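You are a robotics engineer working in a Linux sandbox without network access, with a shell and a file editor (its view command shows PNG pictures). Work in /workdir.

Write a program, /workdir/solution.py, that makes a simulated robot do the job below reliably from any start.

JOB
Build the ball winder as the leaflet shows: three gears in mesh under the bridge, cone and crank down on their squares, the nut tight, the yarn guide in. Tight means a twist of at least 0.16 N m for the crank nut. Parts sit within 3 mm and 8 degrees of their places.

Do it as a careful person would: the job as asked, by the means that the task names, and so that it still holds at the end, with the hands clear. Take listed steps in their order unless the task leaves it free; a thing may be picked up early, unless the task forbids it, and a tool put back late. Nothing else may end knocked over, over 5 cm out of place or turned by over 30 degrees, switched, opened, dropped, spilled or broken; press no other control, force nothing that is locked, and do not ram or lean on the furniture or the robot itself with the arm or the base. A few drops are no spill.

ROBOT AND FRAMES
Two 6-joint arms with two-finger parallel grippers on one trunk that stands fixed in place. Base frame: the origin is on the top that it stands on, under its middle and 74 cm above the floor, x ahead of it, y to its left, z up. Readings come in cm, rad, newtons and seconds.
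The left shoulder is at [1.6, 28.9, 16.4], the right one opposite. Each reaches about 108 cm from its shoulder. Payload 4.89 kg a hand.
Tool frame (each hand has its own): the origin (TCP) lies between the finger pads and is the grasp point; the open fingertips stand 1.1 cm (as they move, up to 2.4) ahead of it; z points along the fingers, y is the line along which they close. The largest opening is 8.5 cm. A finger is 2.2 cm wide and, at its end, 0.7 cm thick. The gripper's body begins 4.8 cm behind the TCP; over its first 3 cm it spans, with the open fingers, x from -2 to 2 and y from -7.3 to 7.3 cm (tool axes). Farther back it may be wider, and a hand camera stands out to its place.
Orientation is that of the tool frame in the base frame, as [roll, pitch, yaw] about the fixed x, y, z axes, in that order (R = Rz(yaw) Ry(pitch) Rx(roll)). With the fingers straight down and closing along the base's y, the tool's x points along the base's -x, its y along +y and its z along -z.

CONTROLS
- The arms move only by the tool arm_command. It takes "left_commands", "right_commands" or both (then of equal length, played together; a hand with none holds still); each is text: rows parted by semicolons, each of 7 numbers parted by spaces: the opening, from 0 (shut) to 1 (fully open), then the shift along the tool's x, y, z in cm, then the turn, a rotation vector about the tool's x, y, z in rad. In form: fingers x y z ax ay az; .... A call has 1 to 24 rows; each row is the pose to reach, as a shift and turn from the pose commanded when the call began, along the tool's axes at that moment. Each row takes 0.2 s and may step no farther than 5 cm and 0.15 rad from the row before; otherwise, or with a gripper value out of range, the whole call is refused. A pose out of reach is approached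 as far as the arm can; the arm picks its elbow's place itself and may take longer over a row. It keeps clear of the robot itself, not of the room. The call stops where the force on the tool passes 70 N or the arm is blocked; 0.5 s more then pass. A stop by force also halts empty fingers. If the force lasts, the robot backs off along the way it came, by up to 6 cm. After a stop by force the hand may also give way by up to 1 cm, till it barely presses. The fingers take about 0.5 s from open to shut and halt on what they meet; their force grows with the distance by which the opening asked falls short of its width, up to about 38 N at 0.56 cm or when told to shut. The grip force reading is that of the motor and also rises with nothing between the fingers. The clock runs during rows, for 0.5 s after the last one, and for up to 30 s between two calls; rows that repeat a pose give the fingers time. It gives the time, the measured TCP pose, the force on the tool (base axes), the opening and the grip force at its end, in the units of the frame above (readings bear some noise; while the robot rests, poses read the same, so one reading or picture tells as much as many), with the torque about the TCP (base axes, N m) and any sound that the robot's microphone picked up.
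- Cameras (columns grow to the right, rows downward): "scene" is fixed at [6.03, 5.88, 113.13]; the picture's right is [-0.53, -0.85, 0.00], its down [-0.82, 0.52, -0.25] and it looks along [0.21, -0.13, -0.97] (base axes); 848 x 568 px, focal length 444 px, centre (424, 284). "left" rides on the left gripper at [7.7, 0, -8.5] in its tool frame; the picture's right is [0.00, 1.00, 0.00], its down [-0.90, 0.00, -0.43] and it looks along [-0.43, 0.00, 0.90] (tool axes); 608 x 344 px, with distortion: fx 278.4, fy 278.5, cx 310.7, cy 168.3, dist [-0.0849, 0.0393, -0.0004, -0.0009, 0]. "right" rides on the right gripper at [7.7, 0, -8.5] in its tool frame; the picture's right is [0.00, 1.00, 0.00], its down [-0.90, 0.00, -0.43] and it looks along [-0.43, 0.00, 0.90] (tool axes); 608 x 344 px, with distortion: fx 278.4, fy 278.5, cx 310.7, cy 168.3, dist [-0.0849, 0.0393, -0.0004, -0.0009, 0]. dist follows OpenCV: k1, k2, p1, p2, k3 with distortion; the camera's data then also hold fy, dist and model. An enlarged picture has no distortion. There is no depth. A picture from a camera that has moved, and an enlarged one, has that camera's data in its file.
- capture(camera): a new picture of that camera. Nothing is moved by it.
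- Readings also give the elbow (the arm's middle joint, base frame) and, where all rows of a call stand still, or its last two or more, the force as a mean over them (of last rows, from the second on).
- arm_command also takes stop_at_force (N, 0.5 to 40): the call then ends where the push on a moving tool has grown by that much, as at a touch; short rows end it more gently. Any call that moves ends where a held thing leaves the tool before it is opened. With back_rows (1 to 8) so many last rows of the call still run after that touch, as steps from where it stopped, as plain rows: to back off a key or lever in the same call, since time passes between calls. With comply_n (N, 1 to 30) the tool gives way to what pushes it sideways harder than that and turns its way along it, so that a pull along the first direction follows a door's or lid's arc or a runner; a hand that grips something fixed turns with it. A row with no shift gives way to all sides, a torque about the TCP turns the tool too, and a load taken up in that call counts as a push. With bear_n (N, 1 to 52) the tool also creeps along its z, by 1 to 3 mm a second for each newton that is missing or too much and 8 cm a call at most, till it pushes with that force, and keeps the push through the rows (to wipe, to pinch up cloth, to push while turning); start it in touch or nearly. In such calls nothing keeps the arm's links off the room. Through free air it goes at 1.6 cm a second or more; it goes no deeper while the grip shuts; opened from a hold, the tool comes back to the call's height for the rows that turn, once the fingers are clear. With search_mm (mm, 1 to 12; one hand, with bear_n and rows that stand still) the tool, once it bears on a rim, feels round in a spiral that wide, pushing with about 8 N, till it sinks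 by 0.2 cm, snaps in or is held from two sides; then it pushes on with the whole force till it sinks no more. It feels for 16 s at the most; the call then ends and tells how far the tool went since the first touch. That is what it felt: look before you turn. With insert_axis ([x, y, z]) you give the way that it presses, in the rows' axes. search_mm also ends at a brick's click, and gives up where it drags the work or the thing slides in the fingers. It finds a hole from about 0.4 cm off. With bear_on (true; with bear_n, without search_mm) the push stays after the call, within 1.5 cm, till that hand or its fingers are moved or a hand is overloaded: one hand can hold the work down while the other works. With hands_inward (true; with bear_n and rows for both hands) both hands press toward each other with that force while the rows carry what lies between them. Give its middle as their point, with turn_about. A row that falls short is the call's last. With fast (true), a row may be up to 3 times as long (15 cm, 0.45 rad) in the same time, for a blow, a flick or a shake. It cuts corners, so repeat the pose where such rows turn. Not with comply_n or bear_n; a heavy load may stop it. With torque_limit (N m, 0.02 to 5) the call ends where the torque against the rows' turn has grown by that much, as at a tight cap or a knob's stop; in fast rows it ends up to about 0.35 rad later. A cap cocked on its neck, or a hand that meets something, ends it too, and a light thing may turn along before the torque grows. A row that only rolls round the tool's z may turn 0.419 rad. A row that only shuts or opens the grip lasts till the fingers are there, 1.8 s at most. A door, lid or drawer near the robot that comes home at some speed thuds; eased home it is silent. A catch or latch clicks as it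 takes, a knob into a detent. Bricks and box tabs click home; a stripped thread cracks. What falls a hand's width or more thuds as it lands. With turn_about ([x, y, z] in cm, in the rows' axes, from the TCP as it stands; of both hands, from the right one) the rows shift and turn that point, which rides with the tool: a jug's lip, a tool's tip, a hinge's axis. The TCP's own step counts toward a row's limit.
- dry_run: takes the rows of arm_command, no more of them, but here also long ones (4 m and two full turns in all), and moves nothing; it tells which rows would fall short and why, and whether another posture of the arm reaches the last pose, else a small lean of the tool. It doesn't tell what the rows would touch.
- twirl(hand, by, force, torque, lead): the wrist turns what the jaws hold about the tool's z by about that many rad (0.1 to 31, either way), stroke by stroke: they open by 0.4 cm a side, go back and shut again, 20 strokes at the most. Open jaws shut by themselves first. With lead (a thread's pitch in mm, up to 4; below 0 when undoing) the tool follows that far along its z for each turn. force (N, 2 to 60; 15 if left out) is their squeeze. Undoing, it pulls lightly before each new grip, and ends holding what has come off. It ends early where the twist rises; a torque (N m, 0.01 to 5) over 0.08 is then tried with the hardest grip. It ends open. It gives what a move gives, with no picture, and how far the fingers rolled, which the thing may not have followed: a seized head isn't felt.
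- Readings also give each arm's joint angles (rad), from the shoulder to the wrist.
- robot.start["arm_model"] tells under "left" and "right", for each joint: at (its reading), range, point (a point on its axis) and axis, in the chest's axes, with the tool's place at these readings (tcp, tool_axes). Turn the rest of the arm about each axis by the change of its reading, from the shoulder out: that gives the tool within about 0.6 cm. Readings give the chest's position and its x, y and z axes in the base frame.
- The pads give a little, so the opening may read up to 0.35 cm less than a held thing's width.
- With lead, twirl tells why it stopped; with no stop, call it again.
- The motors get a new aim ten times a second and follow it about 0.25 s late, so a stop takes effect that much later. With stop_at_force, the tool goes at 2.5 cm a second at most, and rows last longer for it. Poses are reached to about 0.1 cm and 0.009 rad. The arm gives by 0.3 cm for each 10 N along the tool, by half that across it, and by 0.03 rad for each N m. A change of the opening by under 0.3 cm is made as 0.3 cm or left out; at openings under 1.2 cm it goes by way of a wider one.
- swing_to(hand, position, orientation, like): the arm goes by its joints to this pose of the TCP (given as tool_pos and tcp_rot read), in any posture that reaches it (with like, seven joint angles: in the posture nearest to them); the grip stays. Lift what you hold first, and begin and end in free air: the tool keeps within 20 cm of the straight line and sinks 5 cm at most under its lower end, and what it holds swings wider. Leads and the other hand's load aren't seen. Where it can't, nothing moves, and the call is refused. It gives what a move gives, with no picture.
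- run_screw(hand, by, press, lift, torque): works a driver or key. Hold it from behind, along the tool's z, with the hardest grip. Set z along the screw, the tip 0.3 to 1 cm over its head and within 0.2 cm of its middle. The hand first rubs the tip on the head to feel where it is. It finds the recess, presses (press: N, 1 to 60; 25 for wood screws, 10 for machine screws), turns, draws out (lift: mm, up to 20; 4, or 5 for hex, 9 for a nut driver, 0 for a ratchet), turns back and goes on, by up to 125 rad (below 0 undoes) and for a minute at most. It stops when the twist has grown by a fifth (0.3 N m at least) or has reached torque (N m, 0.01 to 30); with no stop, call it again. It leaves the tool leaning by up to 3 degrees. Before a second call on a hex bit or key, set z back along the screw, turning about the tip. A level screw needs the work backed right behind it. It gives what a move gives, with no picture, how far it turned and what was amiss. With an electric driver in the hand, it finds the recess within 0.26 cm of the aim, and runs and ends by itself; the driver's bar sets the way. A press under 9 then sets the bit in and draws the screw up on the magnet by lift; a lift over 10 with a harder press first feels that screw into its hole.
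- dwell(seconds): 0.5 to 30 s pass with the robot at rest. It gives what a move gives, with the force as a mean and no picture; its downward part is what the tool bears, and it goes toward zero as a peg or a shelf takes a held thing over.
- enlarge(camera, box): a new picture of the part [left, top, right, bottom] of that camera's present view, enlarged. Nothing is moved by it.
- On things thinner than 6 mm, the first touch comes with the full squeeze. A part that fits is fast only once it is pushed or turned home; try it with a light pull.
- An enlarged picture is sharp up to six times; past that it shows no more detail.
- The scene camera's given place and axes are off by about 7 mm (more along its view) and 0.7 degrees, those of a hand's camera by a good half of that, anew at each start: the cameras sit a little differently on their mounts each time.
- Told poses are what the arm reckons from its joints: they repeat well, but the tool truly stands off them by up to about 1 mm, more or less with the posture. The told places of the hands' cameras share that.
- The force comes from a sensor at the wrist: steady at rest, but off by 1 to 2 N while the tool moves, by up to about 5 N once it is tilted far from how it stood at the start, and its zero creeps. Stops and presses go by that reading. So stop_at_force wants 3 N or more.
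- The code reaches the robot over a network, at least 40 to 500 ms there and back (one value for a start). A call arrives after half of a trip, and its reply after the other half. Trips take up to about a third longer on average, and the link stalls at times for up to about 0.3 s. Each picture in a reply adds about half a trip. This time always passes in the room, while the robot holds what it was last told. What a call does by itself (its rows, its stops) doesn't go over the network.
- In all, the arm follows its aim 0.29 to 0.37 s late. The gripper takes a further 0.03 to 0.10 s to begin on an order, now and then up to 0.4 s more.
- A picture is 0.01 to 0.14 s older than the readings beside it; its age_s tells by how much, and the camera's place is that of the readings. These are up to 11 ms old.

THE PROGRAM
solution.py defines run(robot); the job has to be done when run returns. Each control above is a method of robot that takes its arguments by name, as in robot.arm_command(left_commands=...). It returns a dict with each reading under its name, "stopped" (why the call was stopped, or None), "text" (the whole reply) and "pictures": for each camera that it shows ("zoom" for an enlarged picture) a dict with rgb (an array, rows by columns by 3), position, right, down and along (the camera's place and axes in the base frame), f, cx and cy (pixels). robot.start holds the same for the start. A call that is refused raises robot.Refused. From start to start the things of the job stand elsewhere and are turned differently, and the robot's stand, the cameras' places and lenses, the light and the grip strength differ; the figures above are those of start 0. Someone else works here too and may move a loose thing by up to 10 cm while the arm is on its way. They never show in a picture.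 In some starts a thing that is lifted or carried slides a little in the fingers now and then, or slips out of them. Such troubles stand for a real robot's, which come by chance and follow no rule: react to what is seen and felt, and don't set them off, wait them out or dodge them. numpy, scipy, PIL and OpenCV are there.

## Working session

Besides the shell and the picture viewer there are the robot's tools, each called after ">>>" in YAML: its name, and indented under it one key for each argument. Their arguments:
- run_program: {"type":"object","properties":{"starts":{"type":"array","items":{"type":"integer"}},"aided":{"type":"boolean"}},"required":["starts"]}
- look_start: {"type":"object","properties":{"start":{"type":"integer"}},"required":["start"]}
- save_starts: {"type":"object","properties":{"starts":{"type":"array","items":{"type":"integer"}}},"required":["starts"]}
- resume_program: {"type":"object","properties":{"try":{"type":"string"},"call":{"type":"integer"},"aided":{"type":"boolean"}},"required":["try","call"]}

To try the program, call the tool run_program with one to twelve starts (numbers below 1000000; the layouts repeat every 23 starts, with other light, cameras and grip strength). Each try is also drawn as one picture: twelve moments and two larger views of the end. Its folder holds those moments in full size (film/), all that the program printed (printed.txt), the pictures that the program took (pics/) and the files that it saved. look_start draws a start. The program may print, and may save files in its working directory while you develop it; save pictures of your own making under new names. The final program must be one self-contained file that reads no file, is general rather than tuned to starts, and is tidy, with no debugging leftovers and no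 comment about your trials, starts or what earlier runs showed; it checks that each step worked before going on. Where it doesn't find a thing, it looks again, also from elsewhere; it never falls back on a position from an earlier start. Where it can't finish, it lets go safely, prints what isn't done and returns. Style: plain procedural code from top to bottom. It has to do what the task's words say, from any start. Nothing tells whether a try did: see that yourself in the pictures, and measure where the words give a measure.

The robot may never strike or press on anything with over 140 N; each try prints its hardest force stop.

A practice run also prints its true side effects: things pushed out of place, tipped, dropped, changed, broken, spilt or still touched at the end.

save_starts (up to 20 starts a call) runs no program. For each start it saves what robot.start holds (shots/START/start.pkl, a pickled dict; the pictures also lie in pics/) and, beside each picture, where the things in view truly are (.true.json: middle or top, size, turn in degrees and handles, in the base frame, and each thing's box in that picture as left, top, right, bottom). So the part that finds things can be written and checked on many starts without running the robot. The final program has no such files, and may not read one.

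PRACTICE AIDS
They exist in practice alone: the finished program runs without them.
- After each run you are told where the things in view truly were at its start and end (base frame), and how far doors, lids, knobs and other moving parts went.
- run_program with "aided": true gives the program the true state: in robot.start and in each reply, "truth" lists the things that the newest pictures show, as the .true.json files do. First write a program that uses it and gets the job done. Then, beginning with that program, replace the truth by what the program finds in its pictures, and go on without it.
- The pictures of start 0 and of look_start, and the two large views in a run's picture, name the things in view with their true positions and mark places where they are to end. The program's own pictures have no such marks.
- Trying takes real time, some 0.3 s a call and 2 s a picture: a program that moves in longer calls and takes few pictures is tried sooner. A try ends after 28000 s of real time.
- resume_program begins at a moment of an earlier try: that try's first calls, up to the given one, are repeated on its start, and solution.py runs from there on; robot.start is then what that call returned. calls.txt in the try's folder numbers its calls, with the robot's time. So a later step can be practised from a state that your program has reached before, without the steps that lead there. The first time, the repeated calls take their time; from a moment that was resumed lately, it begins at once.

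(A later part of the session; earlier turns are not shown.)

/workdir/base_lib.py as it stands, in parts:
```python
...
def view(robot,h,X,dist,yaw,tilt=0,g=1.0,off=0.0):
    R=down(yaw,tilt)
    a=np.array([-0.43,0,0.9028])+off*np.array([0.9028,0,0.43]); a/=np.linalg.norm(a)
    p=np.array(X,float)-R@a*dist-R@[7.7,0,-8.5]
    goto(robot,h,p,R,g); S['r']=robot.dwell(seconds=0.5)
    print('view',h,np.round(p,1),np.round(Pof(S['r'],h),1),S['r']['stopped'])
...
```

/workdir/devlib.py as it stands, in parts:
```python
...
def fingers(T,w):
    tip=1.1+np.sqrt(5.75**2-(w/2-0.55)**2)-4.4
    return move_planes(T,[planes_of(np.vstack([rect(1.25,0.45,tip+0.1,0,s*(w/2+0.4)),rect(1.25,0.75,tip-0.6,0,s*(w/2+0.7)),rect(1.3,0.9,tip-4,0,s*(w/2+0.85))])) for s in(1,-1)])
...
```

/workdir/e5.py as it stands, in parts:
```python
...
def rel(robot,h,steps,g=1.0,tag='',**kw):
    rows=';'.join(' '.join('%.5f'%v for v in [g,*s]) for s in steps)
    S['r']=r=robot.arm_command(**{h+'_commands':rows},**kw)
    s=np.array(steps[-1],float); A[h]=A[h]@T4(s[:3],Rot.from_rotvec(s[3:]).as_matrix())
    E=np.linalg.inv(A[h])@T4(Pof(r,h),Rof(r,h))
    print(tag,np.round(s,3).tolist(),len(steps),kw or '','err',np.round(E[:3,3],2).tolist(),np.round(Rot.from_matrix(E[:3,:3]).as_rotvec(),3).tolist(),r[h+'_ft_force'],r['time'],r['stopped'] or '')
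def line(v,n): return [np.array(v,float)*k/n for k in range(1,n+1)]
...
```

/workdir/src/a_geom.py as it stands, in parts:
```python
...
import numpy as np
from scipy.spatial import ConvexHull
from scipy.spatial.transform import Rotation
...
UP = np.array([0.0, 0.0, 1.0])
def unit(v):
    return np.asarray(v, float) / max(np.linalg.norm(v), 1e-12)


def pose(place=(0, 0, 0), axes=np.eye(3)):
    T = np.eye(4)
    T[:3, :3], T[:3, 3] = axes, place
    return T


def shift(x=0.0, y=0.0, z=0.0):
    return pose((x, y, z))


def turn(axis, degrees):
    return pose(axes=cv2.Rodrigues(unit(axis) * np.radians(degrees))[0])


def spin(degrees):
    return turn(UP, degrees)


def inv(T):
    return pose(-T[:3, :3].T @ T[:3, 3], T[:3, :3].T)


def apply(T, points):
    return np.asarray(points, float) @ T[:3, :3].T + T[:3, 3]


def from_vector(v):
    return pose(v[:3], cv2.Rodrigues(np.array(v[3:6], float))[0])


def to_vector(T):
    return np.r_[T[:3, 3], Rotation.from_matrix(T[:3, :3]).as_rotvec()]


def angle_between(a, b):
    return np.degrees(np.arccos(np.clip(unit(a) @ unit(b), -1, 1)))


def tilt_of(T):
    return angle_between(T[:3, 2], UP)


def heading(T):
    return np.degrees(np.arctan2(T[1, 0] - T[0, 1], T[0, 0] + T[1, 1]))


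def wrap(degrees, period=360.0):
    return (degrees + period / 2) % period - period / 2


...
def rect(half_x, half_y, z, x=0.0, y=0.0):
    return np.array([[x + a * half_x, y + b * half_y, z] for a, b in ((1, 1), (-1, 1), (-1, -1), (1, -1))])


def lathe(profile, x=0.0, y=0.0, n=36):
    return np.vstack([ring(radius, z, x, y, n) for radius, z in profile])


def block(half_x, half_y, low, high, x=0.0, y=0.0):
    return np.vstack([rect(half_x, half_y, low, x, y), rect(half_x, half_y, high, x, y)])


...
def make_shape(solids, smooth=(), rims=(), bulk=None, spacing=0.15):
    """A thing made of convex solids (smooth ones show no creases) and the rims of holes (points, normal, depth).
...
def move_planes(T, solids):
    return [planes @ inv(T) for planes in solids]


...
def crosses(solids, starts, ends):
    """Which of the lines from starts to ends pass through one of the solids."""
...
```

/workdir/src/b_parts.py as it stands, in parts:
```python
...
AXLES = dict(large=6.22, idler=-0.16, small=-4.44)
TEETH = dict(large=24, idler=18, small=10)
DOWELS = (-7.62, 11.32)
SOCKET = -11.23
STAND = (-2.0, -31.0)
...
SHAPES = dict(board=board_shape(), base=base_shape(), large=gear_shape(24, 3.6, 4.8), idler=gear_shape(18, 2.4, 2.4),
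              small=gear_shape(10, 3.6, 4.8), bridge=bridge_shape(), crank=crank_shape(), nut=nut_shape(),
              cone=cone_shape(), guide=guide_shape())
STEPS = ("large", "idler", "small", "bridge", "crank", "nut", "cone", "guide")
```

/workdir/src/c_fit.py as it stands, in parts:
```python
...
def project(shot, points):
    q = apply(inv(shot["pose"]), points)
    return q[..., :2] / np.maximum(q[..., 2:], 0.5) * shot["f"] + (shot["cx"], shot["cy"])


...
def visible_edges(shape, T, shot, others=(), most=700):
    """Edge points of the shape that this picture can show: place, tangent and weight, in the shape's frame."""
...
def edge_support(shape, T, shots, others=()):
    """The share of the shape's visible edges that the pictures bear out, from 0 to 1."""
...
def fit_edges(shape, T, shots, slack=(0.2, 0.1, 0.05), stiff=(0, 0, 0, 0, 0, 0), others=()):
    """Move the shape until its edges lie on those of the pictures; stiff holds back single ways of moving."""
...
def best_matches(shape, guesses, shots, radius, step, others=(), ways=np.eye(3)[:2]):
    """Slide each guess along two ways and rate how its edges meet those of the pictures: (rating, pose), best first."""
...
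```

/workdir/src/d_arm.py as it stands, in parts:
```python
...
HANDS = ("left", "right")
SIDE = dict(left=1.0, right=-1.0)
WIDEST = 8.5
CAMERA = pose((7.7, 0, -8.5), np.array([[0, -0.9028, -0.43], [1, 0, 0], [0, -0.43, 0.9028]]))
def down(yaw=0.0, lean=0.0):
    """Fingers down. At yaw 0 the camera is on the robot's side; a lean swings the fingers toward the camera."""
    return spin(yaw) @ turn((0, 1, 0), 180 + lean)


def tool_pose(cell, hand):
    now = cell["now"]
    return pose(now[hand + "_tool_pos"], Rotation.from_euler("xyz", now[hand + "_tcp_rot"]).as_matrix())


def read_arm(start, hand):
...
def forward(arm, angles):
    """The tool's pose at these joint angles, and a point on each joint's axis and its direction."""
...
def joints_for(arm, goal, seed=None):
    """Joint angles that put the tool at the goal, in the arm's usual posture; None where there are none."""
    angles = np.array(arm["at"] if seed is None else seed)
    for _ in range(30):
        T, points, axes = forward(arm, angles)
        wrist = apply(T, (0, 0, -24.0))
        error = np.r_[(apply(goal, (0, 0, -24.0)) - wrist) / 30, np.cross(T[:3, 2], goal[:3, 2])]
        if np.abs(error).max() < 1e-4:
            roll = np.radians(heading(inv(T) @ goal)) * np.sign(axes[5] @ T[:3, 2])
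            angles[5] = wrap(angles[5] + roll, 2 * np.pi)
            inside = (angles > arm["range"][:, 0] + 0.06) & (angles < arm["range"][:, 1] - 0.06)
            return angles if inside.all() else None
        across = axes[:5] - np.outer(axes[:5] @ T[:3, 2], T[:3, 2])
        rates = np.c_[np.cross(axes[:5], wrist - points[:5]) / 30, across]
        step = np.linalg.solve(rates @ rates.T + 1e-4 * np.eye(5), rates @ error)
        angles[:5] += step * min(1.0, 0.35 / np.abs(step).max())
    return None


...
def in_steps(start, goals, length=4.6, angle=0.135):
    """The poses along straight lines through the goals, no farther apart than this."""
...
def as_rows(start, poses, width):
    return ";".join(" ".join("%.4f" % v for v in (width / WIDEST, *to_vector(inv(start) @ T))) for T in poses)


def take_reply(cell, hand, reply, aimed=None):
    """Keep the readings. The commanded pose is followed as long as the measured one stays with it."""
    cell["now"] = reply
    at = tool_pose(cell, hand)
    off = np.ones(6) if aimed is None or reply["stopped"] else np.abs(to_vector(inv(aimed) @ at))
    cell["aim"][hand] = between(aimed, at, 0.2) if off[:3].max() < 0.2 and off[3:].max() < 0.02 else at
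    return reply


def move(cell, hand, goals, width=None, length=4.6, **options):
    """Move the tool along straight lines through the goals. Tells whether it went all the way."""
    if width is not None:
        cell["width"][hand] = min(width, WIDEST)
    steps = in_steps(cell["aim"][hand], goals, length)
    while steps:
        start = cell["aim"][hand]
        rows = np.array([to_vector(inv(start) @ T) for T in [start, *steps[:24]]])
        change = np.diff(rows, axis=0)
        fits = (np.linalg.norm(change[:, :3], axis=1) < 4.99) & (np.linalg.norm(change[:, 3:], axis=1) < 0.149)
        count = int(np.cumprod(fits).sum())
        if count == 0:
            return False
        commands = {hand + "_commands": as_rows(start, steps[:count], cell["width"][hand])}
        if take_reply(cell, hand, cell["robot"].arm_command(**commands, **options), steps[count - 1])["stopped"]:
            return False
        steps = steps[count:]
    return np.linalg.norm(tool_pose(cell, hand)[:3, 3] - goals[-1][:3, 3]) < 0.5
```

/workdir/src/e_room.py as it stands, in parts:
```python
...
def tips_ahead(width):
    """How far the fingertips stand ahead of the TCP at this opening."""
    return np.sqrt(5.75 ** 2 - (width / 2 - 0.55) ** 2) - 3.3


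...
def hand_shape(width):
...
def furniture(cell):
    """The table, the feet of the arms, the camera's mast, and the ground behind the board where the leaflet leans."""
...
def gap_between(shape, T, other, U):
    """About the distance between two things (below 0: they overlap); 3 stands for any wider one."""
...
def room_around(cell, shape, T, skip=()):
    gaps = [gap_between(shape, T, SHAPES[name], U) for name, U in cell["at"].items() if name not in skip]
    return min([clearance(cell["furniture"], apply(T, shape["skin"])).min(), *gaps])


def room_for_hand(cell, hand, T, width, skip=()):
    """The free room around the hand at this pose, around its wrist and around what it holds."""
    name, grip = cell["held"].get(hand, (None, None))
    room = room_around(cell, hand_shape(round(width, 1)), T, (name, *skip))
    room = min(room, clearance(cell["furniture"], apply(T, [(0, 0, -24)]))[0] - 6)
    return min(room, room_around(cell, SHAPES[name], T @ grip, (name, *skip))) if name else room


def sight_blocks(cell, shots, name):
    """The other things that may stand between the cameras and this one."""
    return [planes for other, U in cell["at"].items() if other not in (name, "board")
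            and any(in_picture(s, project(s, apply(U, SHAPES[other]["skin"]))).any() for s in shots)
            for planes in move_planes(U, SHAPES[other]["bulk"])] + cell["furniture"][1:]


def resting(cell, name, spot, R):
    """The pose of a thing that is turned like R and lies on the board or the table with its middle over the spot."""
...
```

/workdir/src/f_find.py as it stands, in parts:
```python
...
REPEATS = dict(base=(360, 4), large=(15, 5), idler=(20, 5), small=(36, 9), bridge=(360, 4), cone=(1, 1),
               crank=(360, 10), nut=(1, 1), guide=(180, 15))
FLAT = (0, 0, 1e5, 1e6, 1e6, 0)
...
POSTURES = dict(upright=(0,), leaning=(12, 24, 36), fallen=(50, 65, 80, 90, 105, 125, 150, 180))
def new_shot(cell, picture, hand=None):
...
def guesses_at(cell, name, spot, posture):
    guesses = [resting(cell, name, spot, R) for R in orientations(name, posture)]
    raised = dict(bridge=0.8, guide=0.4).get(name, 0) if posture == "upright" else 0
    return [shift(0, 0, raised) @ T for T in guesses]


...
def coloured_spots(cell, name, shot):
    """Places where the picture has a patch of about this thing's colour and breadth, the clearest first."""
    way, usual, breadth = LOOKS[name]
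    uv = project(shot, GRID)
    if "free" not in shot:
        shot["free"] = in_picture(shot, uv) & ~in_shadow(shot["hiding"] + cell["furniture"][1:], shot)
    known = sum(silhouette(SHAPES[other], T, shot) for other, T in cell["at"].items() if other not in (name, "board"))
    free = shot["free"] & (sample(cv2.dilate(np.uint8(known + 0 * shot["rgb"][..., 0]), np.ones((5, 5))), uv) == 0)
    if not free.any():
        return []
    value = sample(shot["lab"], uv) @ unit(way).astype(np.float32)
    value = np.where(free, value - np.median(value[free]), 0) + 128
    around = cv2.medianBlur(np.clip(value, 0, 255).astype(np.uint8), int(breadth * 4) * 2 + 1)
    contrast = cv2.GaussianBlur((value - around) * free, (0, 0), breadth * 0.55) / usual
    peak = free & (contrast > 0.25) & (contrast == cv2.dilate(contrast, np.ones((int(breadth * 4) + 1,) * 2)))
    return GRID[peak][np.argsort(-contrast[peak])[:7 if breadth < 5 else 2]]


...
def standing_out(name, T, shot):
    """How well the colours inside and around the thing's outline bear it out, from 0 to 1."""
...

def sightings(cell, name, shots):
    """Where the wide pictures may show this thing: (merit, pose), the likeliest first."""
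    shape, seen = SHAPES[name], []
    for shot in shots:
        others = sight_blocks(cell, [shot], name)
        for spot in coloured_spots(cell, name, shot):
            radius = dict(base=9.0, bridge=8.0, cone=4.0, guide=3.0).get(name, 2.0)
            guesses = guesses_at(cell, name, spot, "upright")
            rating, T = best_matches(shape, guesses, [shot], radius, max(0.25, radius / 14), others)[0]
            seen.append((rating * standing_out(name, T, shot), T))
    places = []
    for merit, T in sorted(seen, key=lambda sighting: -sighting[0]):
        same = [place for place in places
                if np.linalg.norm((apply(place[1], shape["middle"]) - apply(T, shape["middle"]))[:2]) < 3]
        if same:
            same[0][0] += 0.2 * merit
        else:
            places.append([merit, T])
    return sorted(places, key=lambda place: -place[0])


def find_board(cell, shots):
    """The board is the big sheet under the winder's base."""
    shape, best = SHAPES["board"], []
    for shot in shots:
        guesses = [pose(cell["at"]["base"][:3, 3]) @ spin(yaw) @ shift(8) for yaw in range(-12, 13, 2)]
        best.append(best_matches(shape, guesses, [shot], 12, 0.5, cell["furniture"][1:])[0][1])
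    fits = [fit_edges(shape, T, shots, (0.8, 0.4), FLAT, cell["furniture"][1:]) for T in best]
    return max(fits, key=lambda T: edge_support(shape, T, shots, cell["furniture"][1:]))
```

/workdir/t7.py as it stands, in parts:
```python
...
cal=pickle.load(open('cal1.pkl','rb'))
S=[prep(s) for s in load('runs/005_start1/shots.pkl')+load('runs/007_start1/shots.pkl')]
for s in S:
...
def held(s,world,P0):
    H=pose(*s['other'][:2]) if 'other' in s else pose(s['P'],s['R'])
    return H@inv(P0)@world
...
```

View /workdir/v/a.png

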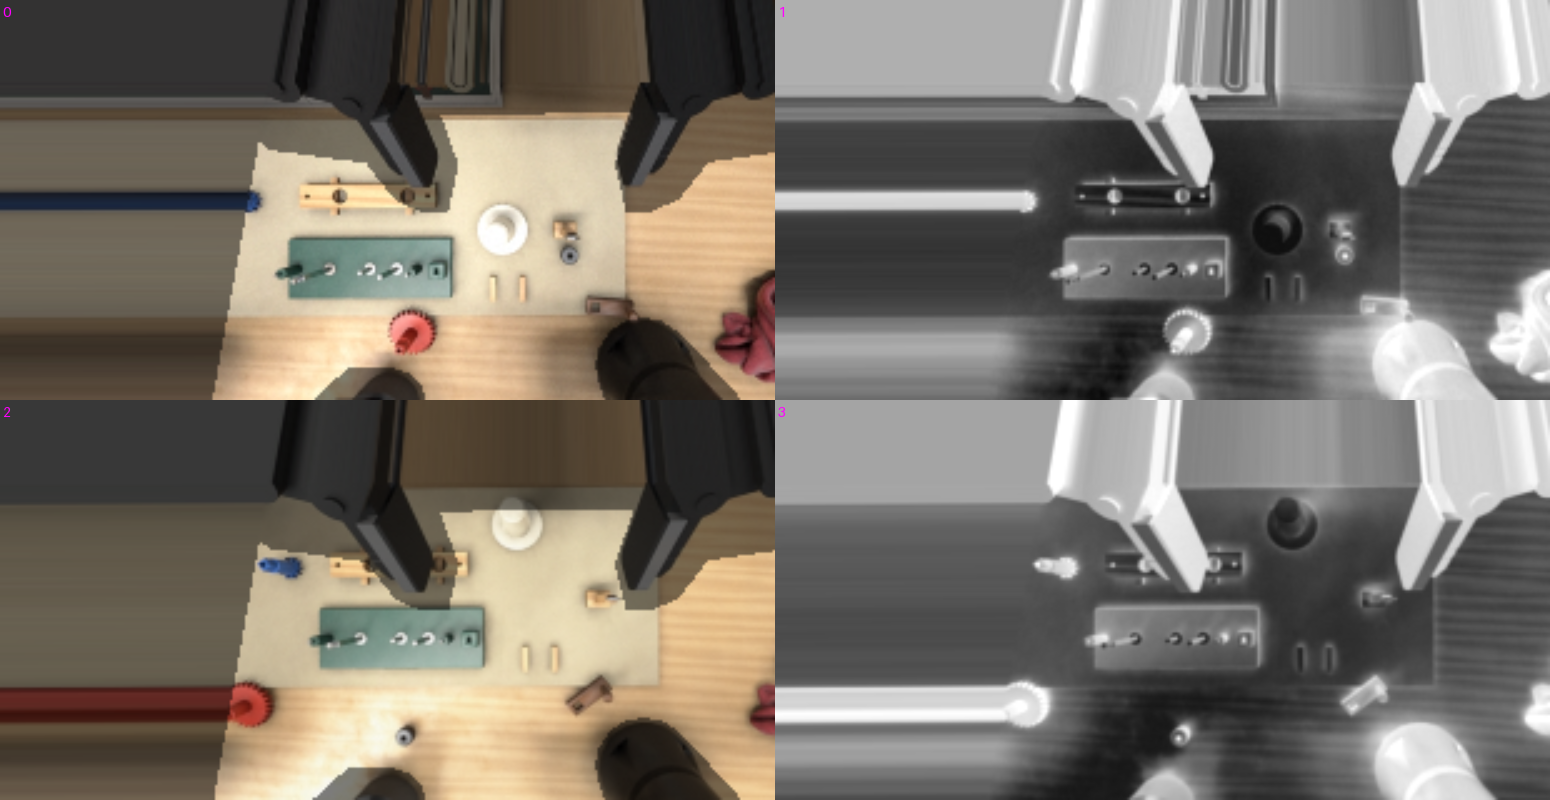

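```bash
cd /workdir && sed -i 's/cone=4.0, guide=3.0).get/cone=4.0, crank=3.5, guide=3.5).get/' src/f_find.py && sed -i 's/^from scipy.spatial import ConvexHull/from scipy.optimize import least_squares\nfrom scipy.spatial import ConvexHull/' src/a_geom.py && cat >> src/e_room.py <<'E'
def joints_now(cell, hand):
    return np.array(cell["now"][hand + "_joint angles"])[cell["arm"][hand]["real"]]


def in_reach(cell, hand, path):
    """Asks the robot whether the arm can follow this path without meeting itself."""
    rows = [path[k] for k in np.unique(np.linspace(0, len(path) - 1, 24).round().astype(int))]
    commands = {hand + "_commands": as_rows(cell["aim"][hand], rows, cell["width"][hand])}
    try:
        return "short" not in cell["robot"].dry_run(**commands)["text"]
    except cell["robot"].Refused:
        return False


def route(cell, hand, goal, width, then=()):
    """The lowest free way to the goal: up, over by the joints, and down. None where there is none."""
    arm, start = cell["arm"][hand], cell["aim"][hand]
    needed = min(1.5, *(room_for_hand(cell, hand, T, width) - 0.15 for T in (start, goal)))
    for height in (0, 10, 13, 16, 19, 23, 28, 34):
        if 0 < height <= min(start[2, 3], goal[2, 3]):
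            continue
        a, b = (shift(0, 0, max(0, height - T[2, 3])) @ T for T in (start, goal))
        first, last = joints_for(arm, a), joints_for(arm, b)
        if first is None or last is None:
            continue
        count = int(np.abs(last - first).max() / 0.01) + 1
        over = [a]
        for k in range(1, count):
            T = forward(arm, first + (last - first) * k / count)[0]
            step = to_vector(inv(over[-1]) @ T)
            if np.linalg.norm(step[:3]) > 3.8 or np.linalg.norm(step[3:]) > 0.11:
                over.append(T)
        path = [T for T in (a, *over[1:], b, goal) if np.abs(T - start).max() > 1e-6] or [goal]
        path = [T for T, following in zip(path, [*path[1:], start * 0]) if np.abs(T - following).max() > 1e-6]
        if all(room_for_hand(cell, hand, T, width) >= needed for T in in_steps(start, path, 1.5, 0.1)):
            if in_reach(cell, hand, in_steps(start, [*path, *then])):
                return path
    return None


def travel(cell, hand, goal, width=None, then=()):
    """Send the other hand aside and take this one to the goal. Tells whether it got there."""
    other = HANDS[hand == "left"]
    if SIDE[other] * cell["aim"][other][1, 3] < 24 and other not in cell["held"]:
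        park(cell, other)
    wide = cell["now"][hand + "_width"] if hand in cell["held"] else max(cell["width"][hand], width or 0)
    path = route(cell, hand, goal, wide, then)
    return path is not None and move(cell, hand, path, width)


def park(cell, hand):
    path = route(cell, hand, shift(40, SIDE[hand] * 36, 32) @ down(), cell["width"][hand])
    return path is not None and move(cell, hand, path)


E
cat > src/g_look.py <<'E'
# ---------------------------------------------------------------- looking

# The share of its edges that a close picture has to bear out before a thing counts as seen.
SUPPORT = dict(base=0.3, large=0.33, idler=0.33, small=0.33, bridge=0.33, crank=0.36, nut=0.36, cone=0.3, guide=0.3)


def take(cell, hand, name=None, T=None, margin=1.0):
    """A picture from this hand: of its whole view, or enlarged round the place where a thing should be."""
    if cell["moved"]:
        cell["now"], cell["moved"] = cell["robot"].dwell(seconds=0.5), False
    lens = cell["robot"].start["pictures"][hand]
    size = np.array(lens["rgb"].shape[1::-1], float)
    middle, half = size / 2, size / 2
    if name:
        q = apply(inv(tool_pose(cell, hand) @ CAMERA @ cell["mount"][hand]) @ T, SHAPES[name]["corners"])
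        uv = np.clip(q[:, :2] / np.maximum(q[:, 2:], 1.0) * lens["f"] * 0.97 + (lens["cx"], lens["cy"]), 0, size)
        half = size * np.clip(((np.ptp(uv, axis=0) / 2 + margin * lens["f"] / q[:, 2].mean()) / size).max(), 0.09, 0.5)
        middle = np.clip((uv.min(0) + uv.max(0)) / 2, half, size - half)
    reply = cell["robot"].enlarge(camera=hand, box=[int(round(v)) for v in (*(middle - half), *(middle + half))])
    return new_shot(cell, reply["pictures"]["zoom"], hand)


def view_pose(target, distance, yaw, lean):
    """The tool's pose from which its camera has the target a little below the fingers."""
    R = down(yaw, lean)
    return pose(target - apply(R, CAMERA[:3, 3] + distance * unit((-0.28, 0, 1)))) @ R


def look_at(cell, hand, name, T, avoid=()):
    """A close picture of a thing from well above it, and not from the ways to avoid. None if the arm can't get there."""
    target, views = apply(T, SHAPES[name]["middle"]), []
    distance = 17 + 0.5 * SHAPES[name]["size"]
    for yaw in range(-180, 180, 30):
        for lean in (-10, 0, 15, 30):
            for more in (0, 6):
                goal = view_pose(target, distance + more, yaw, lean)
                angles, way = joints_for(cell["arm"][hand], goal), apply(goal, CAMERA[:3, 3]) - target
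                if angles is not None and all(angle_between(way, other) > 22 for other in avoid):
                    cost = np.abs(angles - joints_now(cell, hand)).max() + angle_between(way, UP) / 25 + more / 6
                    views.append((cost + abs(yaw) / (60 if name in ("base", "bridge") else 200), goal))
    blocks = [p for other, U in cell["at"].items() if other not in (name, "board", "base" if name in cell["done"] else 0)
              for p in move_planes(U, SHAPES[other]["bulk"]) if name != "base"] + cell["furniture"][1:]
    tries = 0
    for _, goal in sorted(views, key=lambda view: view[0]):
        if room_for_hand(cell, hand, goal, WIDEST) > 2 and not crosses(blocks, target[None], apply(goal, CAMERA[None, :3, 3]))[0]:
            if travel(cell, hand, goal, WIDEST):
                return take(cell, hand, name, T, 2.0)
            tries += 1
            if tries > 5:
                break
    return None


def survey(cell, hand, sweep=0):
    """Wide pictures of this hand's side of the table: of the far part, then of the near one."""
    shots = []
    x, y, z, yaw = [(34, 24, 44, 0), (36, 40, 42, 20), (38, 10, 40, -15)][sweep % 3]
    for lean in (8, 35):
        R = down(SIDE[hand] * yaw, lean)
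        if travel(cell, hand, pose(np.array([x, SIDE[hand] * y, z]) - apply(R, CAMERA[:3, 3])) @ R, WIDEST):
            shots.append(take(cell, hand))
    return shots


def calibrate(cell, hand):
    """Find how the camera really sits on this hand, from pictures of the winder's base taken all round it."""
    shape, base, seen = SHAPES["base"], cell["at"]["base"], []
    for yaw, lean in ((50, 0), (0, 12), (-50, 0)):
        if travel(cell, hand, view_pose(apply(base, (0, 0, 3)), 27, SIDE[hand] * yaw, lean), WIDEST):
            shot = take(cell, hand, "base", base, 1.5)
            guesses = [base @ spin(yaw) for yaw in (-3, 0, 3)]
            T = best_matches(shape, guesses, [shot], 2.5, 0.2)[0][1]
            T = fit_edges(shape, T, [shot], (0.5, 0.3, 0.2, 0.1, 0.1))
            if edge_support(shape, T, [shot]) > SUPPORT["base"]:
                points = visible_edges(shape, T, shot, most=60)[0]
                seen.append((shot, points, project(shot, apply(T, points))))

    def misses(v):
        T = shift(*v[6:8]) @ base @ spin(v[8])
        errors = [project(dict(shot, pose=shot["told"] @ from_vector(v)), apply(T, points)) - uv for shot, points, uv in seen]
        return np.r_[np.concatenate(errors).ravel(), v[:3] * 6, v[3:6] * 250]

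    if len(seen) < 2:
        return False
    v = least_squares(misses, np.zeros(9), x_scale=[1, 1, 1, 0.03, 0.03, 0.03, 1, 1, 3]).x
    cell["mount"][hand], cell["at"]["base"] = from_vector(v), shift(*v[6:8]) @ base @ spin(v[8])
    return True


def refined(name, T, shots, others, slack=(0.3, 0.2, 0.1, 0.06), stiff=(0, 0, 0, 0, 0, 0)):
    """Fit the thing from this pose on: (support, pose). A gear's square is tried at each of its teeth."""
    shape = SHAPES[name]
    T = fit_edges(shape, T, shots, slack, stiff, others)
    turns = dict(large=6, small=5).get(name, 1)
    options = [T @ spin(k * REPEATS[name][0]) for k in range(turns)]
    T = max(options, key=lambda U: edge_support(SQUARE, U, shots, others)) if turns > 1 else T
    return edge_support(shape, T, shots, others), T


def locate(cell, name, shots, near, radius=2.0):
    """Find a thing that lies near this pose in close pictures: (support, pose)."""
    shape, others = SHAPES[name], sight_blocks(cell, shots, name)
    spot, best = apply(near, shape["middle"]), (0.0, near)
    for posture in POSTURES:
        guesses = guesses_at(cell, name, spot, posture) + [near]
        for _, T in best_matches(shape, guesses, shots, radius, 0.1 + shape["size"] / 80, others)[:4]:
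            support, T = refined(name, T, shots, others)
            if support > best[0] and max(standing_out(name, T, shot) for shot in shots) > 0.08:
                best = (support, T)
        if best[0] > 1.5 * SUPPORT[name] and tilt_of(best[1]) < max(POSTURES[posture]) + 3:
            break
    return best


def look_for(cell, name):
    """Look at the thing from close by; where it isn't as expected, search the table again. Gives the pictures."""
    places = [cell["at"][name]] if name in cell["at"] else []
    for sweep in range(4):
        for T in places:
            hands, shots = sorted(HANDS, key=lambda hand: -SIDE[hand] * T[1, 3]), []
            for _ in range(2):
                ways = [shot["pose"][:3, 3] - apply(T, SHAPES[name]["middle"]) for shot in shots]
                shot = look_at(cell, hands[0], name, T, ways) or look_at(cell, hands[1], name, T, ways)
                if shot is None:
                    break
                shots.append(shot)
                support, found = locate(cell, name, shots, T)
                if support > SUPPORT[name] * (1.3 if len(shots) == 1 else 1.0):
                    cell["at"][name] = found
                    return shots
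                if support < 0.6 * SUPPORT[name]:
                    break
        last = cell["at"].pop(name, None)
        if sweep < 3:
            hands = sorted(HANDS, key=lambda hand: 0 if last is None else -SIDE[hand] * last[1, 3])
            wide = [shot for hand in hands for shot in survey(cell, hand, sweep)]
            places = [T for _, T in sightings(cell, name, wide)[:3]]
    return None


def follow_base(cell, shots):
    """Measure the winder's base again; what sits on it goes along. Tells whether it was seen."""
    shape, old, others = SHAPES["base"], cell["at"]["base"], sight_blocks(cell, shots, "base")
    stiff = (30, 30, 150, 3e4, 3e4, 300)
    T = fit_edges(shape, old, shots, (0.2, 0.1, 0.1), stiff, others)
    support = edge_support(shape, T, shots, others)
    if support < 1.5 * SUPPORT["base"]:
        guesses = [old @ spin(yaw) for yaw in range(-20, 21, 2)]
        U = best_matches(shape, guesses, shots, 3.0, 0.2, others)[0][1]
        U = fit_edges(shape, U, shots, (0.3, 0.2, 0.1, 0.1), stiff, others)
        support, T = max((support, T), (edge_support(shape, U, shots, others), U), key=lambda fit: fit[0])
    if support > SUPPORT["base"]:
        for name in ("base", *cell["done"]):
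            cell["at"][name] = pose(T[:3, 3]) @ spin(heading(T)) @ inv(old) @ cell["at"][name]
    return support > SUPPORT["base"]


E
python3 - <<'E'
s=open('/workdir/src/b_parts.py').read()
s=s.replace('''STEPS = (''','''SQUARE = make_shape([np.vstack([block(0.7, 0.7, 3.6, 4.645), rect(0.58, 0.58, 4.8)])], spacing=0.1)
STEPS = (''')
open('/workdir/src/b_parts.py','w').write(s)
s=open('/workdir/src/d_arm.py').read()
s=s.replace('''    cell["now"] = reply
''','''    cell["now"], cell["moved"] = reply, True
''').replace('''            return angles if inside.all() else None''','''            return angles if inside.all() and angles[4] > 0.3 else None''')
open('/workdir/src/d_arm.py','w').write(s)
E
cat > src/h_task.py <<'E'
# ---------------------------------------------------------------- taking hold

# Where a part may be held: x and y of the place, the least height there, the height that the fingertips keep above,
# the part's width, the step between the turns of the hand (and the first turn), how far past the place the fingertips
# reach, and the greatest lean with which the part can be fitted (below 0: it has to be taken anew for that).
HOLDS = dict(large=[(0, 0, 2.6, 1.35, 2.2, (15, 0), 1.2, 40)],
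             idler=[(0, 0, 1.9, 1.3, 2.2, (15, 0), 0.6, 30)],
             small=[(0, 0, 2.6, 1.35, 2.2, (15, 0), 1.2, 30)],
             bridge=[(0, y, 0.5, -9, 3.78, (180, 90), 0.8, 20) for y in (-0.5, 1.5, -2.5)],
             crank=[(2.2, 0, 0.8, 0.3, 2.6, (180, 0), 0.5, 20), (5.04, 0, 3.2, 1.5, 1.62, (15, 0), 1.0, -1)],
             nut=[(0, 0, 1.3, 0.35, 2.75, (15, 0), 0.9, 0), (0, 0, 1.2, -9, 2.75, (15, 0), 0.35, -1)],
             cone=[(0, 0, 5.6, 2.0, 3.75, (15, 0), 1.1, 20)],
             guide=[(0, 0, 7.2, 0, 1.2, (180, 0), 1.0, 50), (0, 0, 5.5, 0, 1.38, (180, 90), 0.3, 50)])
BACK = 6.5


def grasps(name):
    """All ways to hold the part: the tool's pose in the part's frame, the width, and a cost."""
    found = []
    for rank, (x, y, height, floor, width, (step, first), depth, most) in enumerate(HOLDS[name]):
        for lean in (0, *(s * a for a in (10, 20, 30, 40, 50, 60, 75, 90, 115, 135) for s in (1, -1))):
            a = np.radians(abs(lean))
            z = max(height, floor + depth * np.cos(a) + 1.1 * np.sin(a))
            for yaw in range(first, first + 360, step):
                T = shift(x, y, z) @ down(yaw, lean) @ shift(0, 0, depth - tips_ahead(width))
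                fits = abs(lean) <= most
                found.append(dict(pose=T, width=width, fits=fits, cost=abs(lean) / 12 + 0.5 * rank + 8 * (not fits)))
    return found


def seats(cell, name):
    """The poses in which the part sits right on the winder, each with a cost."""
    base, at = cell["at"]["base"], cell["at"]
    turned = {other: heading(inv(base) @ at[other]) for other in ("large", "idler", "small") if other in cell["done"]}
    if name in ("idler", "small"):
        mate = "large" if name == "idler" else "idler"
        first = 90 - (0.5 + (90 + turned[mate]) * TEETH[mate] / 360) * 360 / TEETH[name]
        return [(0, base @ shift(0, AXLES[name], 2.4) @ spin(first + 360 * k / TEETH[name])) for k in range(TEETH[name])]
    if name == "crank":
        ways = [turned["large"] + 90 * k for k in range(4)]
        return [(abs(wrap(way - 180)) / 20, base @ shift(0, AXLES["large"], 6.0) @ spin(way)) for way in ways]
    y, z, first, step = dict(large=(AXLES["large"], 2.4, 0, 90), bridge=(sum(DOWELS) / 2, 5.0, 0, 360),
                             nut=(AXLES["large"], 8.3, 0, 15), cone=(AXLES["small"], 6.0, 0, 15),
                             guide=(SOCKET, 2.54, 0, 180))[name]
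    return [(0, base @ shift(0, y, z) @ spin(first + way)) for way in range(0, 360, step)]


def awkward(cell, hand, T):
    """A cost for the arm's posture at this pose; None where it is out of reach."""
    angles = joints_for(cell["arm"][hand], T)
    if angles is None:
        return None
    return angle_between(T[:3, 2], -UP) / 15 + abs(angles[5]) / 1.5 + 8 * max(0, angles[2] - 2.55) + 8 * max(0, 0.9 - angles[2])


def places_for(cell, hand, name, grasp, targets):
    """Those of the target poses at which this hand can let go of the part, the best first: (cost, pose)."""
    rated = [(cost, awkward(cell, hand, T @ grasp["pose"]), T) for cost, T in targets]
    for cost, T in sorted([(a + b, T) for a, b, T in rated if b is not None], key=lambda place: place[0])[:12]:
        tool = T @ grasp["pose"]
        hand_open = hand_shape(round(grasp["width"] + 0.9, 1))
        if all(room_around(cell, hand_open, U, [name]) > 0.15 for U in (tool, tool @ shift(0, 0, -3))):
            if joints_for(cell["arm"][hand], shift(0, 0, 8) @ tool) is not None:
                yield cost, T


def rests(cell, hand, name):
    """Poses in which the part can be put down on a free piece of the board, to be taken anew: each with a cost."""
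    now, shape = cell["at"][name], SHAPES[name]
    spots = [apply(cell["at"]["board"], (x, y, 0)) for x in range(-11, 12, 2) for y in range(-36, 37, 3)]
    spots.sort(key=lambda spot: np.linalg.norm(spot[:2] - now[:2, 3]) + np.linalg.norm(spot[:2] - (36, SIDE[hand] * 18)))
    reach = max(4.0, np.linalg.norm(shape["corners"][:, :2] - shape["middle"][:2], axis=1).max())
    free = make_shape([lathe([(reach + 1.5, 1.2), (reach + 1.5, 5)], n=12)], spacing=0.7)
    spot = max(spots, key=lambda spot: min(0.0, room_around(cell, free, pose(spot), [name]) - 0.25))
    ways = [(0, np.eye(4))] + ([(8, pose(axes=now[:3, :3]))] if tilt_of(now) > 60 else [])
    if name == "nut" and tilt_of(now) > 30:
        axis = np.cross(UP, now[:3, 2])
        ways = [ways[0], (8, turn(axis if np.linalg.norm(axis) > 1e-6 else (1, 0, 0), 90 - tilt_of(now)) @ now)]
    return [(cost, resting(cell, name, spot, spin(yaw) @ R)) for cost, R in ways for yaw in range(0, 360, 30)]


def plans_for(cell, name, hands):
    """Ways to take the part from where it lies, the best first."""
    now, rated, shape = cell["at"][name], [], SHAPES[name]
    for hand in hands:
        for grasp in grasps(name):
            tool = now @ grasp["pose"]
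            cost = awkward(cell, hand, tool) if tool[2, 2] < -0.4 else None
            if cost is not None:
                rated.append((cost + grasp["cost"] + max(0, -SIDE[hand] * now[1, 3] / 8), hand, grasp))
    rated.sort(key=lambda option: option[0])
    waiting, targets, spare = [], seats(cell, name), {}
    for cost, hand, grasp in rated + [(np.inf, None, None)]:
        waiting.sort(key=lambda plan: plan["cost"])
        while waiting and waiting[0]["cost"] <= cost + 1.0:
            yield waiting.pop(0)
        if hand is None:
            return
        tool = now @ grasp["pose"]
        ready = tool @ shift(0, 0, -BACK)
        if gap_between(hand_shape(round(grasp["width"] + 0.4, 1)), tool, shape, now) < 0:
            continue
        if joints_for(cell["arm"][hand], ready) is None:
            continue
        options = []
        for extra in (1.8, 0.9):
            hand_open = hand_shape(round(grasp["width"] + extra, 1))
            rooms = [room_around(cell, hand_open, tool @ shift(0, 0, -back), [name]) for back in (0, 0.7, 2.5, 4.5)]
            if rooms[0] > 0.12 and min(rooms[1:]) > 0.2:
                options.append((4 * max(0, 0.8 - min(rooms[1:])) + (1.8 - extra), grasp["width"] + extra))
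        wide = [w for w in (min(WIDEST, grasp["width"] + 4), grasp["width"] + 1.8) if options
                and room_around(cell, hand_shape(round(w, 1)), ready) > 0.7]
        if not wide:
            continue
        place = next(places_for(cell, hand, name, grasp, targets), None) if grasp["fits"] else None
        direct = place is not None
        if not direct:
            spare.setdefault(hand, None)
            spare[hand] = spare[hand] or rests(cell, hand, name)
            place = next(places_for(cell, hand, name, grasp, spare[hand]), None)
        if place is not None:
            waiting.append(dict(grasp, hand=hand, direct=direct, wide=wide[0], opening=min(options)[1], ready=ready,
                                cost=cost + min(options)[0] + place[0] + 8 * (grasp["fits"] and not direct)))


def close_in(cell, name, shots):
    """Bring a hand over the part and look once more from there. Gives the plan to follow, or None."""
    for _ in range(3):
        plans = plans_for(cell, name, HANDS)
        plan = next((plan for plan, _ in zip(plans, range(25))
                     if travel(cell, plan["hand"], plan["ready"], plan["wide"], [cell["at"][name] @ plan["pose"]])), None)
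        if plan is None:
            return None
        hand, old = plan["hand"], cell["at"][name]
        shots = [*shots[-2:], take(cell, hand, name, old, 1.5)]
        others = sight_blocks(cell, shots, name)
        _, T = refined(name, old, shots, others)
        if min(edge_support(SHAPES[name], T, [shot], others) for shot in shots[-2:]) < SUPPORT[name]:
            _, T = locate(cell, name, shots, old)
            if edge_support(SHAPES[name], T, shots[-1:], others) < SUPPORT[name]:
                return None
        cell["at"][name] = T
        change = to_vector(inv(old) @ T)
        if np.linalg.norm(change[:3]) < 0.5 and np.linalg.norm(change[3:]) < 0.1:
            return plan
    return None


def pick_up(cell, name, plan):
    """Close the fingers on the part and lift it. Tells whether it is held."""
    hand, tool = plan["hand"], cell["at"][name] @ plan["pose"]
    move(cell, hand, [tool @ shift(0, 0, 1.5 - BACK)], plan["opening"])
    if move(cell, hand, [tool], length=0.5, stop_at_force=8):
        move(cell, hand, [tool], 0.0)
        if abs(cell["now"][hand + "_width"] - plan["width"]) < 0.45:
            cell["held"][hand] = (name, inv(plan["pose"]))
            del cell["at"][name]
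            if move(cell, hand, [shift(0, 0, 2.5) @ tool], length=0.8) and holds(cell, hand, plan):
                return True
            return lose(cell, hand)
    let_go(cell, hand, plan["opening"])
    return False


def holds(cell, hand, plan):
    return abs(cell["now"][hand + "_width"] - plan["width"]) < 0.5


def lose(cell, hand):
    """The part is no longer in the fingers: it is to be looked for below them."""
    name, grip = cell["held"].pop(hand)
    T = tool_pose(cell, hand) @ grip
    cell["at"][name] = resting(cell, name, apply(T, SHAPES[name]["middle"]), spin(heading(T)))
    move(cell, hand, [shift(0, 0, 5) @ cell["aim"][hand]])
    return False


def let_go(cell, hand, opening):
    """Open the fingers and draw the hand back."""
    if hand in cell["held"]:
        name, grip = cell["held"].pop(hand)
        cell["at"][name] = tool_pose(cell, hand) @ grip
    move(cell, hand, [cell["aim"][hand]], opening)
    move(cell, hand, [cell["aim"][hand] @ shift(0, 0, -BACK)], length=1.5)


def check_grip(cell, hand):
    """See how the part sits in the fingers. Tells whether it was seen there."""
    name, grip = cell["held"][hand]
    shot = take(cell, hand, name, tool_pose(cell, hand) @ grip)
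    tool = shot["tools"][hand]
    support, T = refined(name, tool @ grip, [shot], (), (0.15, 0.1, 0.05))
    if support > SUPPORT[name]:
        cell["held"][hand] = (name, inv(tool) @ T)
    return support > SUPPORT[name]


# ---------------------------------------------------------------- fitting the parts

# How far above its seat each part is still clear of what it goes onto.
ENTRY = dict(large=6.1, idler=2.4, small=4.6, bridge=3.5, crank=2.5, nut=0.3, cone=1.2, guide=1.45)


def seat_for(cell, hand, name, plan):
    grasp = dict(plan, pose=inv(cell["held"][hand][1]))
    return [T for _, T in places_for(cell, hand, name, grasp, seats(cell, name))]


def height_over(cell, hand, seat):
    return (tool_pose(cell, hand) @ cell["held"][hand][1])[2, 3] - seat[2, 3]


def fit_part(cell, name, plan):
    """Carry the held part to its seat and push it home. Tells whether it got there."""
    hand, hover = plan["hand"], shift(0, 0, ENTRY[name] + 1.2)
    for seat in seat_for(cell, hand, name, plan)[:4]:
        if travel(cell, hand, hover @ seat @ inv(cell["held"][hand][1])) or not holds(cell, hand, plan):
            break
    if not holds(cell, hand, plan):
        return lose(cell, hand)
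    for attempt in range(3):
        follow_base(cell, [take(cell, hand)])
        check_grip(cell, hand)
        now = tool_pose(cell, hand) @ cell["held"][hand][1]
        seat = min((T for _, T in seats(cell, name)), key=lambda T: abs(heading(inv(now) @ T)))
        goal = seat @ inv(cell["held"][hand][1])
        move(cell, hand, [shift(0, 0, ENTRY[name] + 0.5) @ goal], length=0.5)
        move(cell, hand, [shift(0, 0, -0.3) @ goal], length=0.25, stop_at_force=10)
        if not holds(cell, hand, plan):
            return lose(cell, hand)
        if height_over(cell, hand, seat) < 0.25 or name == "nut":
            return True
        move(cell, hand, [hover @ goal], length=0.8)
    return False


def put_down(cell, name, plan):
    """Set the held part on a free piece of the board."""
    hand = plan["hand"]
    cell["at"][name] = tool_pose(cell, hand) @ cell["held"][hand][1]
    targets = rests(cell, hand, name)
    del cell["at"][name]
    for _, T in places_for(cell, hand, name, dict(plan, pose=inv(cell["held"][hand][1])), targets):
        goal = T @ inv(cell["held"][hand][1])
        if travel(cell, hand, shift(0, 0, 2) @ goal, then=[goal]) or not holds(cell, hand, plan):
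            break
    if not holds(cell, hand, plan):
        return lose(cell, hand)
    move(cell, hand, [shift(0, 0, -2.6) @ cell["aim"][hand]], length=0.25, stop_at_force=5)
    let_go(cell, hand, plan["width"] + 1.2)


def sits_right(cell, hand, name):
    """Look at the part just let go of, and tell whether it is on its seat."""
    move(cell, hand, [cell["aim"][hand] @ shift(0, 0, -2)], WIDEST)
    cell["done"].append(name)
    follow_base(cell, [take(cell, hand)])
    shots = [take(cell, hand, name, cell["at"][name])]
    support, T = refined(name, cell["at"][name], shots, sight_blocks(cell, shots, name))
    cell["at"][name] = T
    return True


def do_step(cell, name):
    for attempt in range(3):
        shots = look_for(cell, name)
        if shots is None:
            return False
        plan = close_in(cell, name, shots)
        if plan is None or not pick_up(cell, name, plan):
            continue
        if plan["direct"] and fit_part(cell, name, plan):
            let_go(cell, plan["hand"], plan["width"] + 0.9)
            return sits_right(cell, plan["hand"], name)
        elif plan["hand"] in cell["held"]:
            put_down(cell, name, plan)
    return False


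def get_ready(robot):
    cell = dict(robot=robot, now=robot.start, moved=False, at={}, held={}, done=[],
                arm={hand: read_arm(robot.start, hand) for hand in HANDS},
                mount={hand: np.eye(4) for hand in HANDS}, width={hand: WIDEST for hand in HANDS})
    cell["aim"], cell["furniture"] = {hand: tool_pose(cell, hand) for hand in HANDS}, furniture(cell)
    for hand in sorted(HANDS, key=lambda hand: -SIDE[hand] * cell["aim"][hand][1, 3]):
        move(cell, hand, [shift(0, 0, max(0, 35 - cell["aim"][hand][2, 3])) @ cell["aim"][hand]])
    wide = [shot for hand in HANDS for shot in survey(cell, hand)]
    cell["at"]["base"] = sightings(cell, "base", wide)[0][1]
    cell["at"]["board"] = find_board(cell, wide)
    cell["furniture"] = furniture(cell)
    for hand in HANDS[::-1]:
        calibrate(cell, hand)
    for shot in wide:
        shot["pose"] = shot["told"] @ cell["mount"][shot["hand"]]
    cell["at"]["board"] = fit_edges(SHAPES["board"], cell["at"]["board"], wide, (0.8, 0.4), FLAT, cell["furniture"][1:])
    cell["at"]["guide"] = cell["at"]["board"] @ shift(*STAND, 1.3) @ spin(90)
    for name in ("large", "idler", "small", "bridge", "cone", "nut", "crank"):
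        for _, T in sightings(cell, name, wide)[:1]:
            cell["at"][name] = T
    return cell


def run(robot):
    cell = get_ready(robot)
    for name in STEPS[:5]:
        if not do_step(cell, name):
            print("Not done:", name)
            break
E
cat > devtail.py <<'E'


# ---- development only
import pickle, time as _time, traceback as _tb
_LOG, _NOTES, _PICS = [], [], []
np.set_printoptions(suppress=True, linewidth=170, precision=2)
_DEPTH = [0]
def _say(*a):
    _NOTES.append("  " * _DEPTH[0] + " ".join(str(x) for x in a))
    if globals().get("_ECHO"): print(_NOTES[-1], flush=True)
def _p(T):
    return "(%.2f %.2f %.2f h%.1f t%.1f)" % (*T[:3, 3], heading(T) if T[2, 2] > 0 else heading(T @ turn((0, 1, 0), 180)), tilt_of(T) if T[2, 2] > -0.3 else 180 - tilt_of(T))
def _f(x):
    if isinstance(x, np.ndarray) and x.shape == (4, 4): return _p(x)
    if isinstance(x, dict):
        if "robot" in x: return ""
        if "rgb" in x: return "pic%s" % x.get("n")
        if "ready" in x: return "plan[%s direct=%s cost=%.1f w=%.1f/%.1f G=%s]" % (x["hand"], x["direct"], x["cost"], x["opening"], x["wide"], _p(x["pose"]))
        return "{}"
    if isinstance(x, (list, tuple)): return "[" + " ".join(_f(y) for y in x[:4]) + "]" if not (len(x) and isinstance(x[0], np.ndarray) and x[0].shape[1:] == (4,) and x[0].shape != (4, 4)) else ""
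    if isinstance(x, (float, np.floating)): return "%.2f" % x
    return str(x)
class _Rec:
    def __init__(s, robot):
        s.r = robot; s.start = robot.start; s.Refused = robot.Refused; s.n = 0; s.t = 0
        _LOG.append(("start", {}, dict(robot.start)))
    def __getattr__(s, name):
        f = getattr(s.r, name)
        def call(**kw):
            s.n += 1
            try:
                out = f(**kw)
            except s.Refused as e:
                _LOG.append((name, kw, ("refused", str(e)))); _say("REFUSED", name, e); raise
            _LOG.append((name, kw, dict(out))); s.t = out.get("time", s.t)
            h = "left" if "left_commands" in kw or kw.get("hand") == "left" else "right"
            if name == "dry_run":
                if "short" in out["text"]: _say("dry:", out["text"][:150].replace("\n", " "))
            elif name in ("twirl", "arm_command") and (out.get("stopped") or len(kw) > 1):
                _say("#%d t=%.0f %s %s" % (s.n, s.t, name, {k: v for k, v in kw.items() if "commands" not in k}), out[h + "_tool_pos"], "F", out[h + "_ft_force"], "M", out[h + "_moment"], "w", out[h + "_width"], "|", out.get("stopped"),
                     [l for l in out["text"].split("\n") if not l.startswith(("left", "right", "time", "chest")) and l != out.get("stopped")])
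            return out
        return call
def _trace(name, after=None, nest=True):
    f = globals().get(name)
    if f is None: return
    def g(*a, **k):
        args = " ".join(_f(x) for x in a)
        if nest: _say(">", name, args, "#%d t=%.0f" % (_R[0].n, _R[0].t))
        _DEPTH[0] += nest; t = _time.process_time()
        try: out = f(*a, **k)
        finally: _DEPTH[0] -= nest
        t = _time.process_time() - t
        _say("<" if nest else "=", name, "" if nest else args, "->", _f(out), after(out, *a) if after else "", "(%.0fs)" % t if t > 3 else "")
        return out
    globals()[name] = g
_take = take
def take(cell, hand, *a, **k):
    s = _take(cell, hand, *a, **k); s["n"] = len(_PICS)
    _PICS.append(dict(call=_R[0].n, shot={k: v for k, v in s.items() if k not in ("lab", "rgb")}, at=dict(cell["at"]), held=dict(cell["held"]), done=list(cell["done"]), mount=dict(cell["mount"]), what=a[:1]))
    return s
for _n in ("do_step", "look_for", "close_in", "pick_up", "fit_part", "put_down", "sits_right", "tighten", "lose", "recover"): _trace(_n)
for _n in ("locate", "sightings", "find_board"): _trace(_n, nest=False)
_trace("calibrate", lambda o, c, h: "%s base %s" % (to_vector(c["mount"][h]).round(4).tolist(), _p(c["at"]["base"])), False)
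_trace("follow_base", lambda o, c, s: "%s sup %.2f" % (_p(c["at"]["base"]), edge_support(SHAPES["base"], c["at"]["base"], s, sight_blocks(c, s, "base"))), False)
_trace("height_over", nest=False)
_refined = refined
def refined(name, T, shots, *a, **k):
    out = _refined(name, T, shots, *a, **k)
    if _tb.extract_stack()[-2].name != "locate":
        _say("refined", name, _f(shots), "%.2f" % out[0], _p(out[1]), "by", (apply(out[1], SHAPES[name]["middle"]) - apply(T, SHAPES[name]["middle"])), np.degrees(to_vector(out[1] @ inv(T))[3:]))
    return out
_run = run
_R = []
def run(robot):
    t0 = _time.process_time(); _R.append(_Rec(robot))
    try:
        _run(_R[0])
    except Exception:
        _say(_tb.format_exc()); print(_tb.format_exc()[-400:])
    finally:
        print("cpu %.0f s, pictures %d" % (_time.process_time() - t0, len(_PICS)))
        for e in _LOG:
            if isinstance(e[2], dict) and e[0] == "enlarge": e[2]["pictures"] = {"zoom": dict(e[2]["pictures"]["zoom"])}
        pickle.dump(_LOG, open("log.pkl", "wb")); pickle.dump(_PICS, open("shots.pkl", "wb")); open("notes.txt", "w").write("\n".join(_NOTES) + "\n")
E
cat > build.sh <<'E'
#!/bin/bash
cd /workdir; cat src/*.py "$@" > solution.py; python3 -m pyflakes solution.py 2>/dev/null; python3 -c "compile(open('solution.py').read(),'s','exec')"
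E
chmod +x build.sh; ./build.sh devtail.py; wc solution.py
```

```text
 1299  8336 64351 solution.py
```

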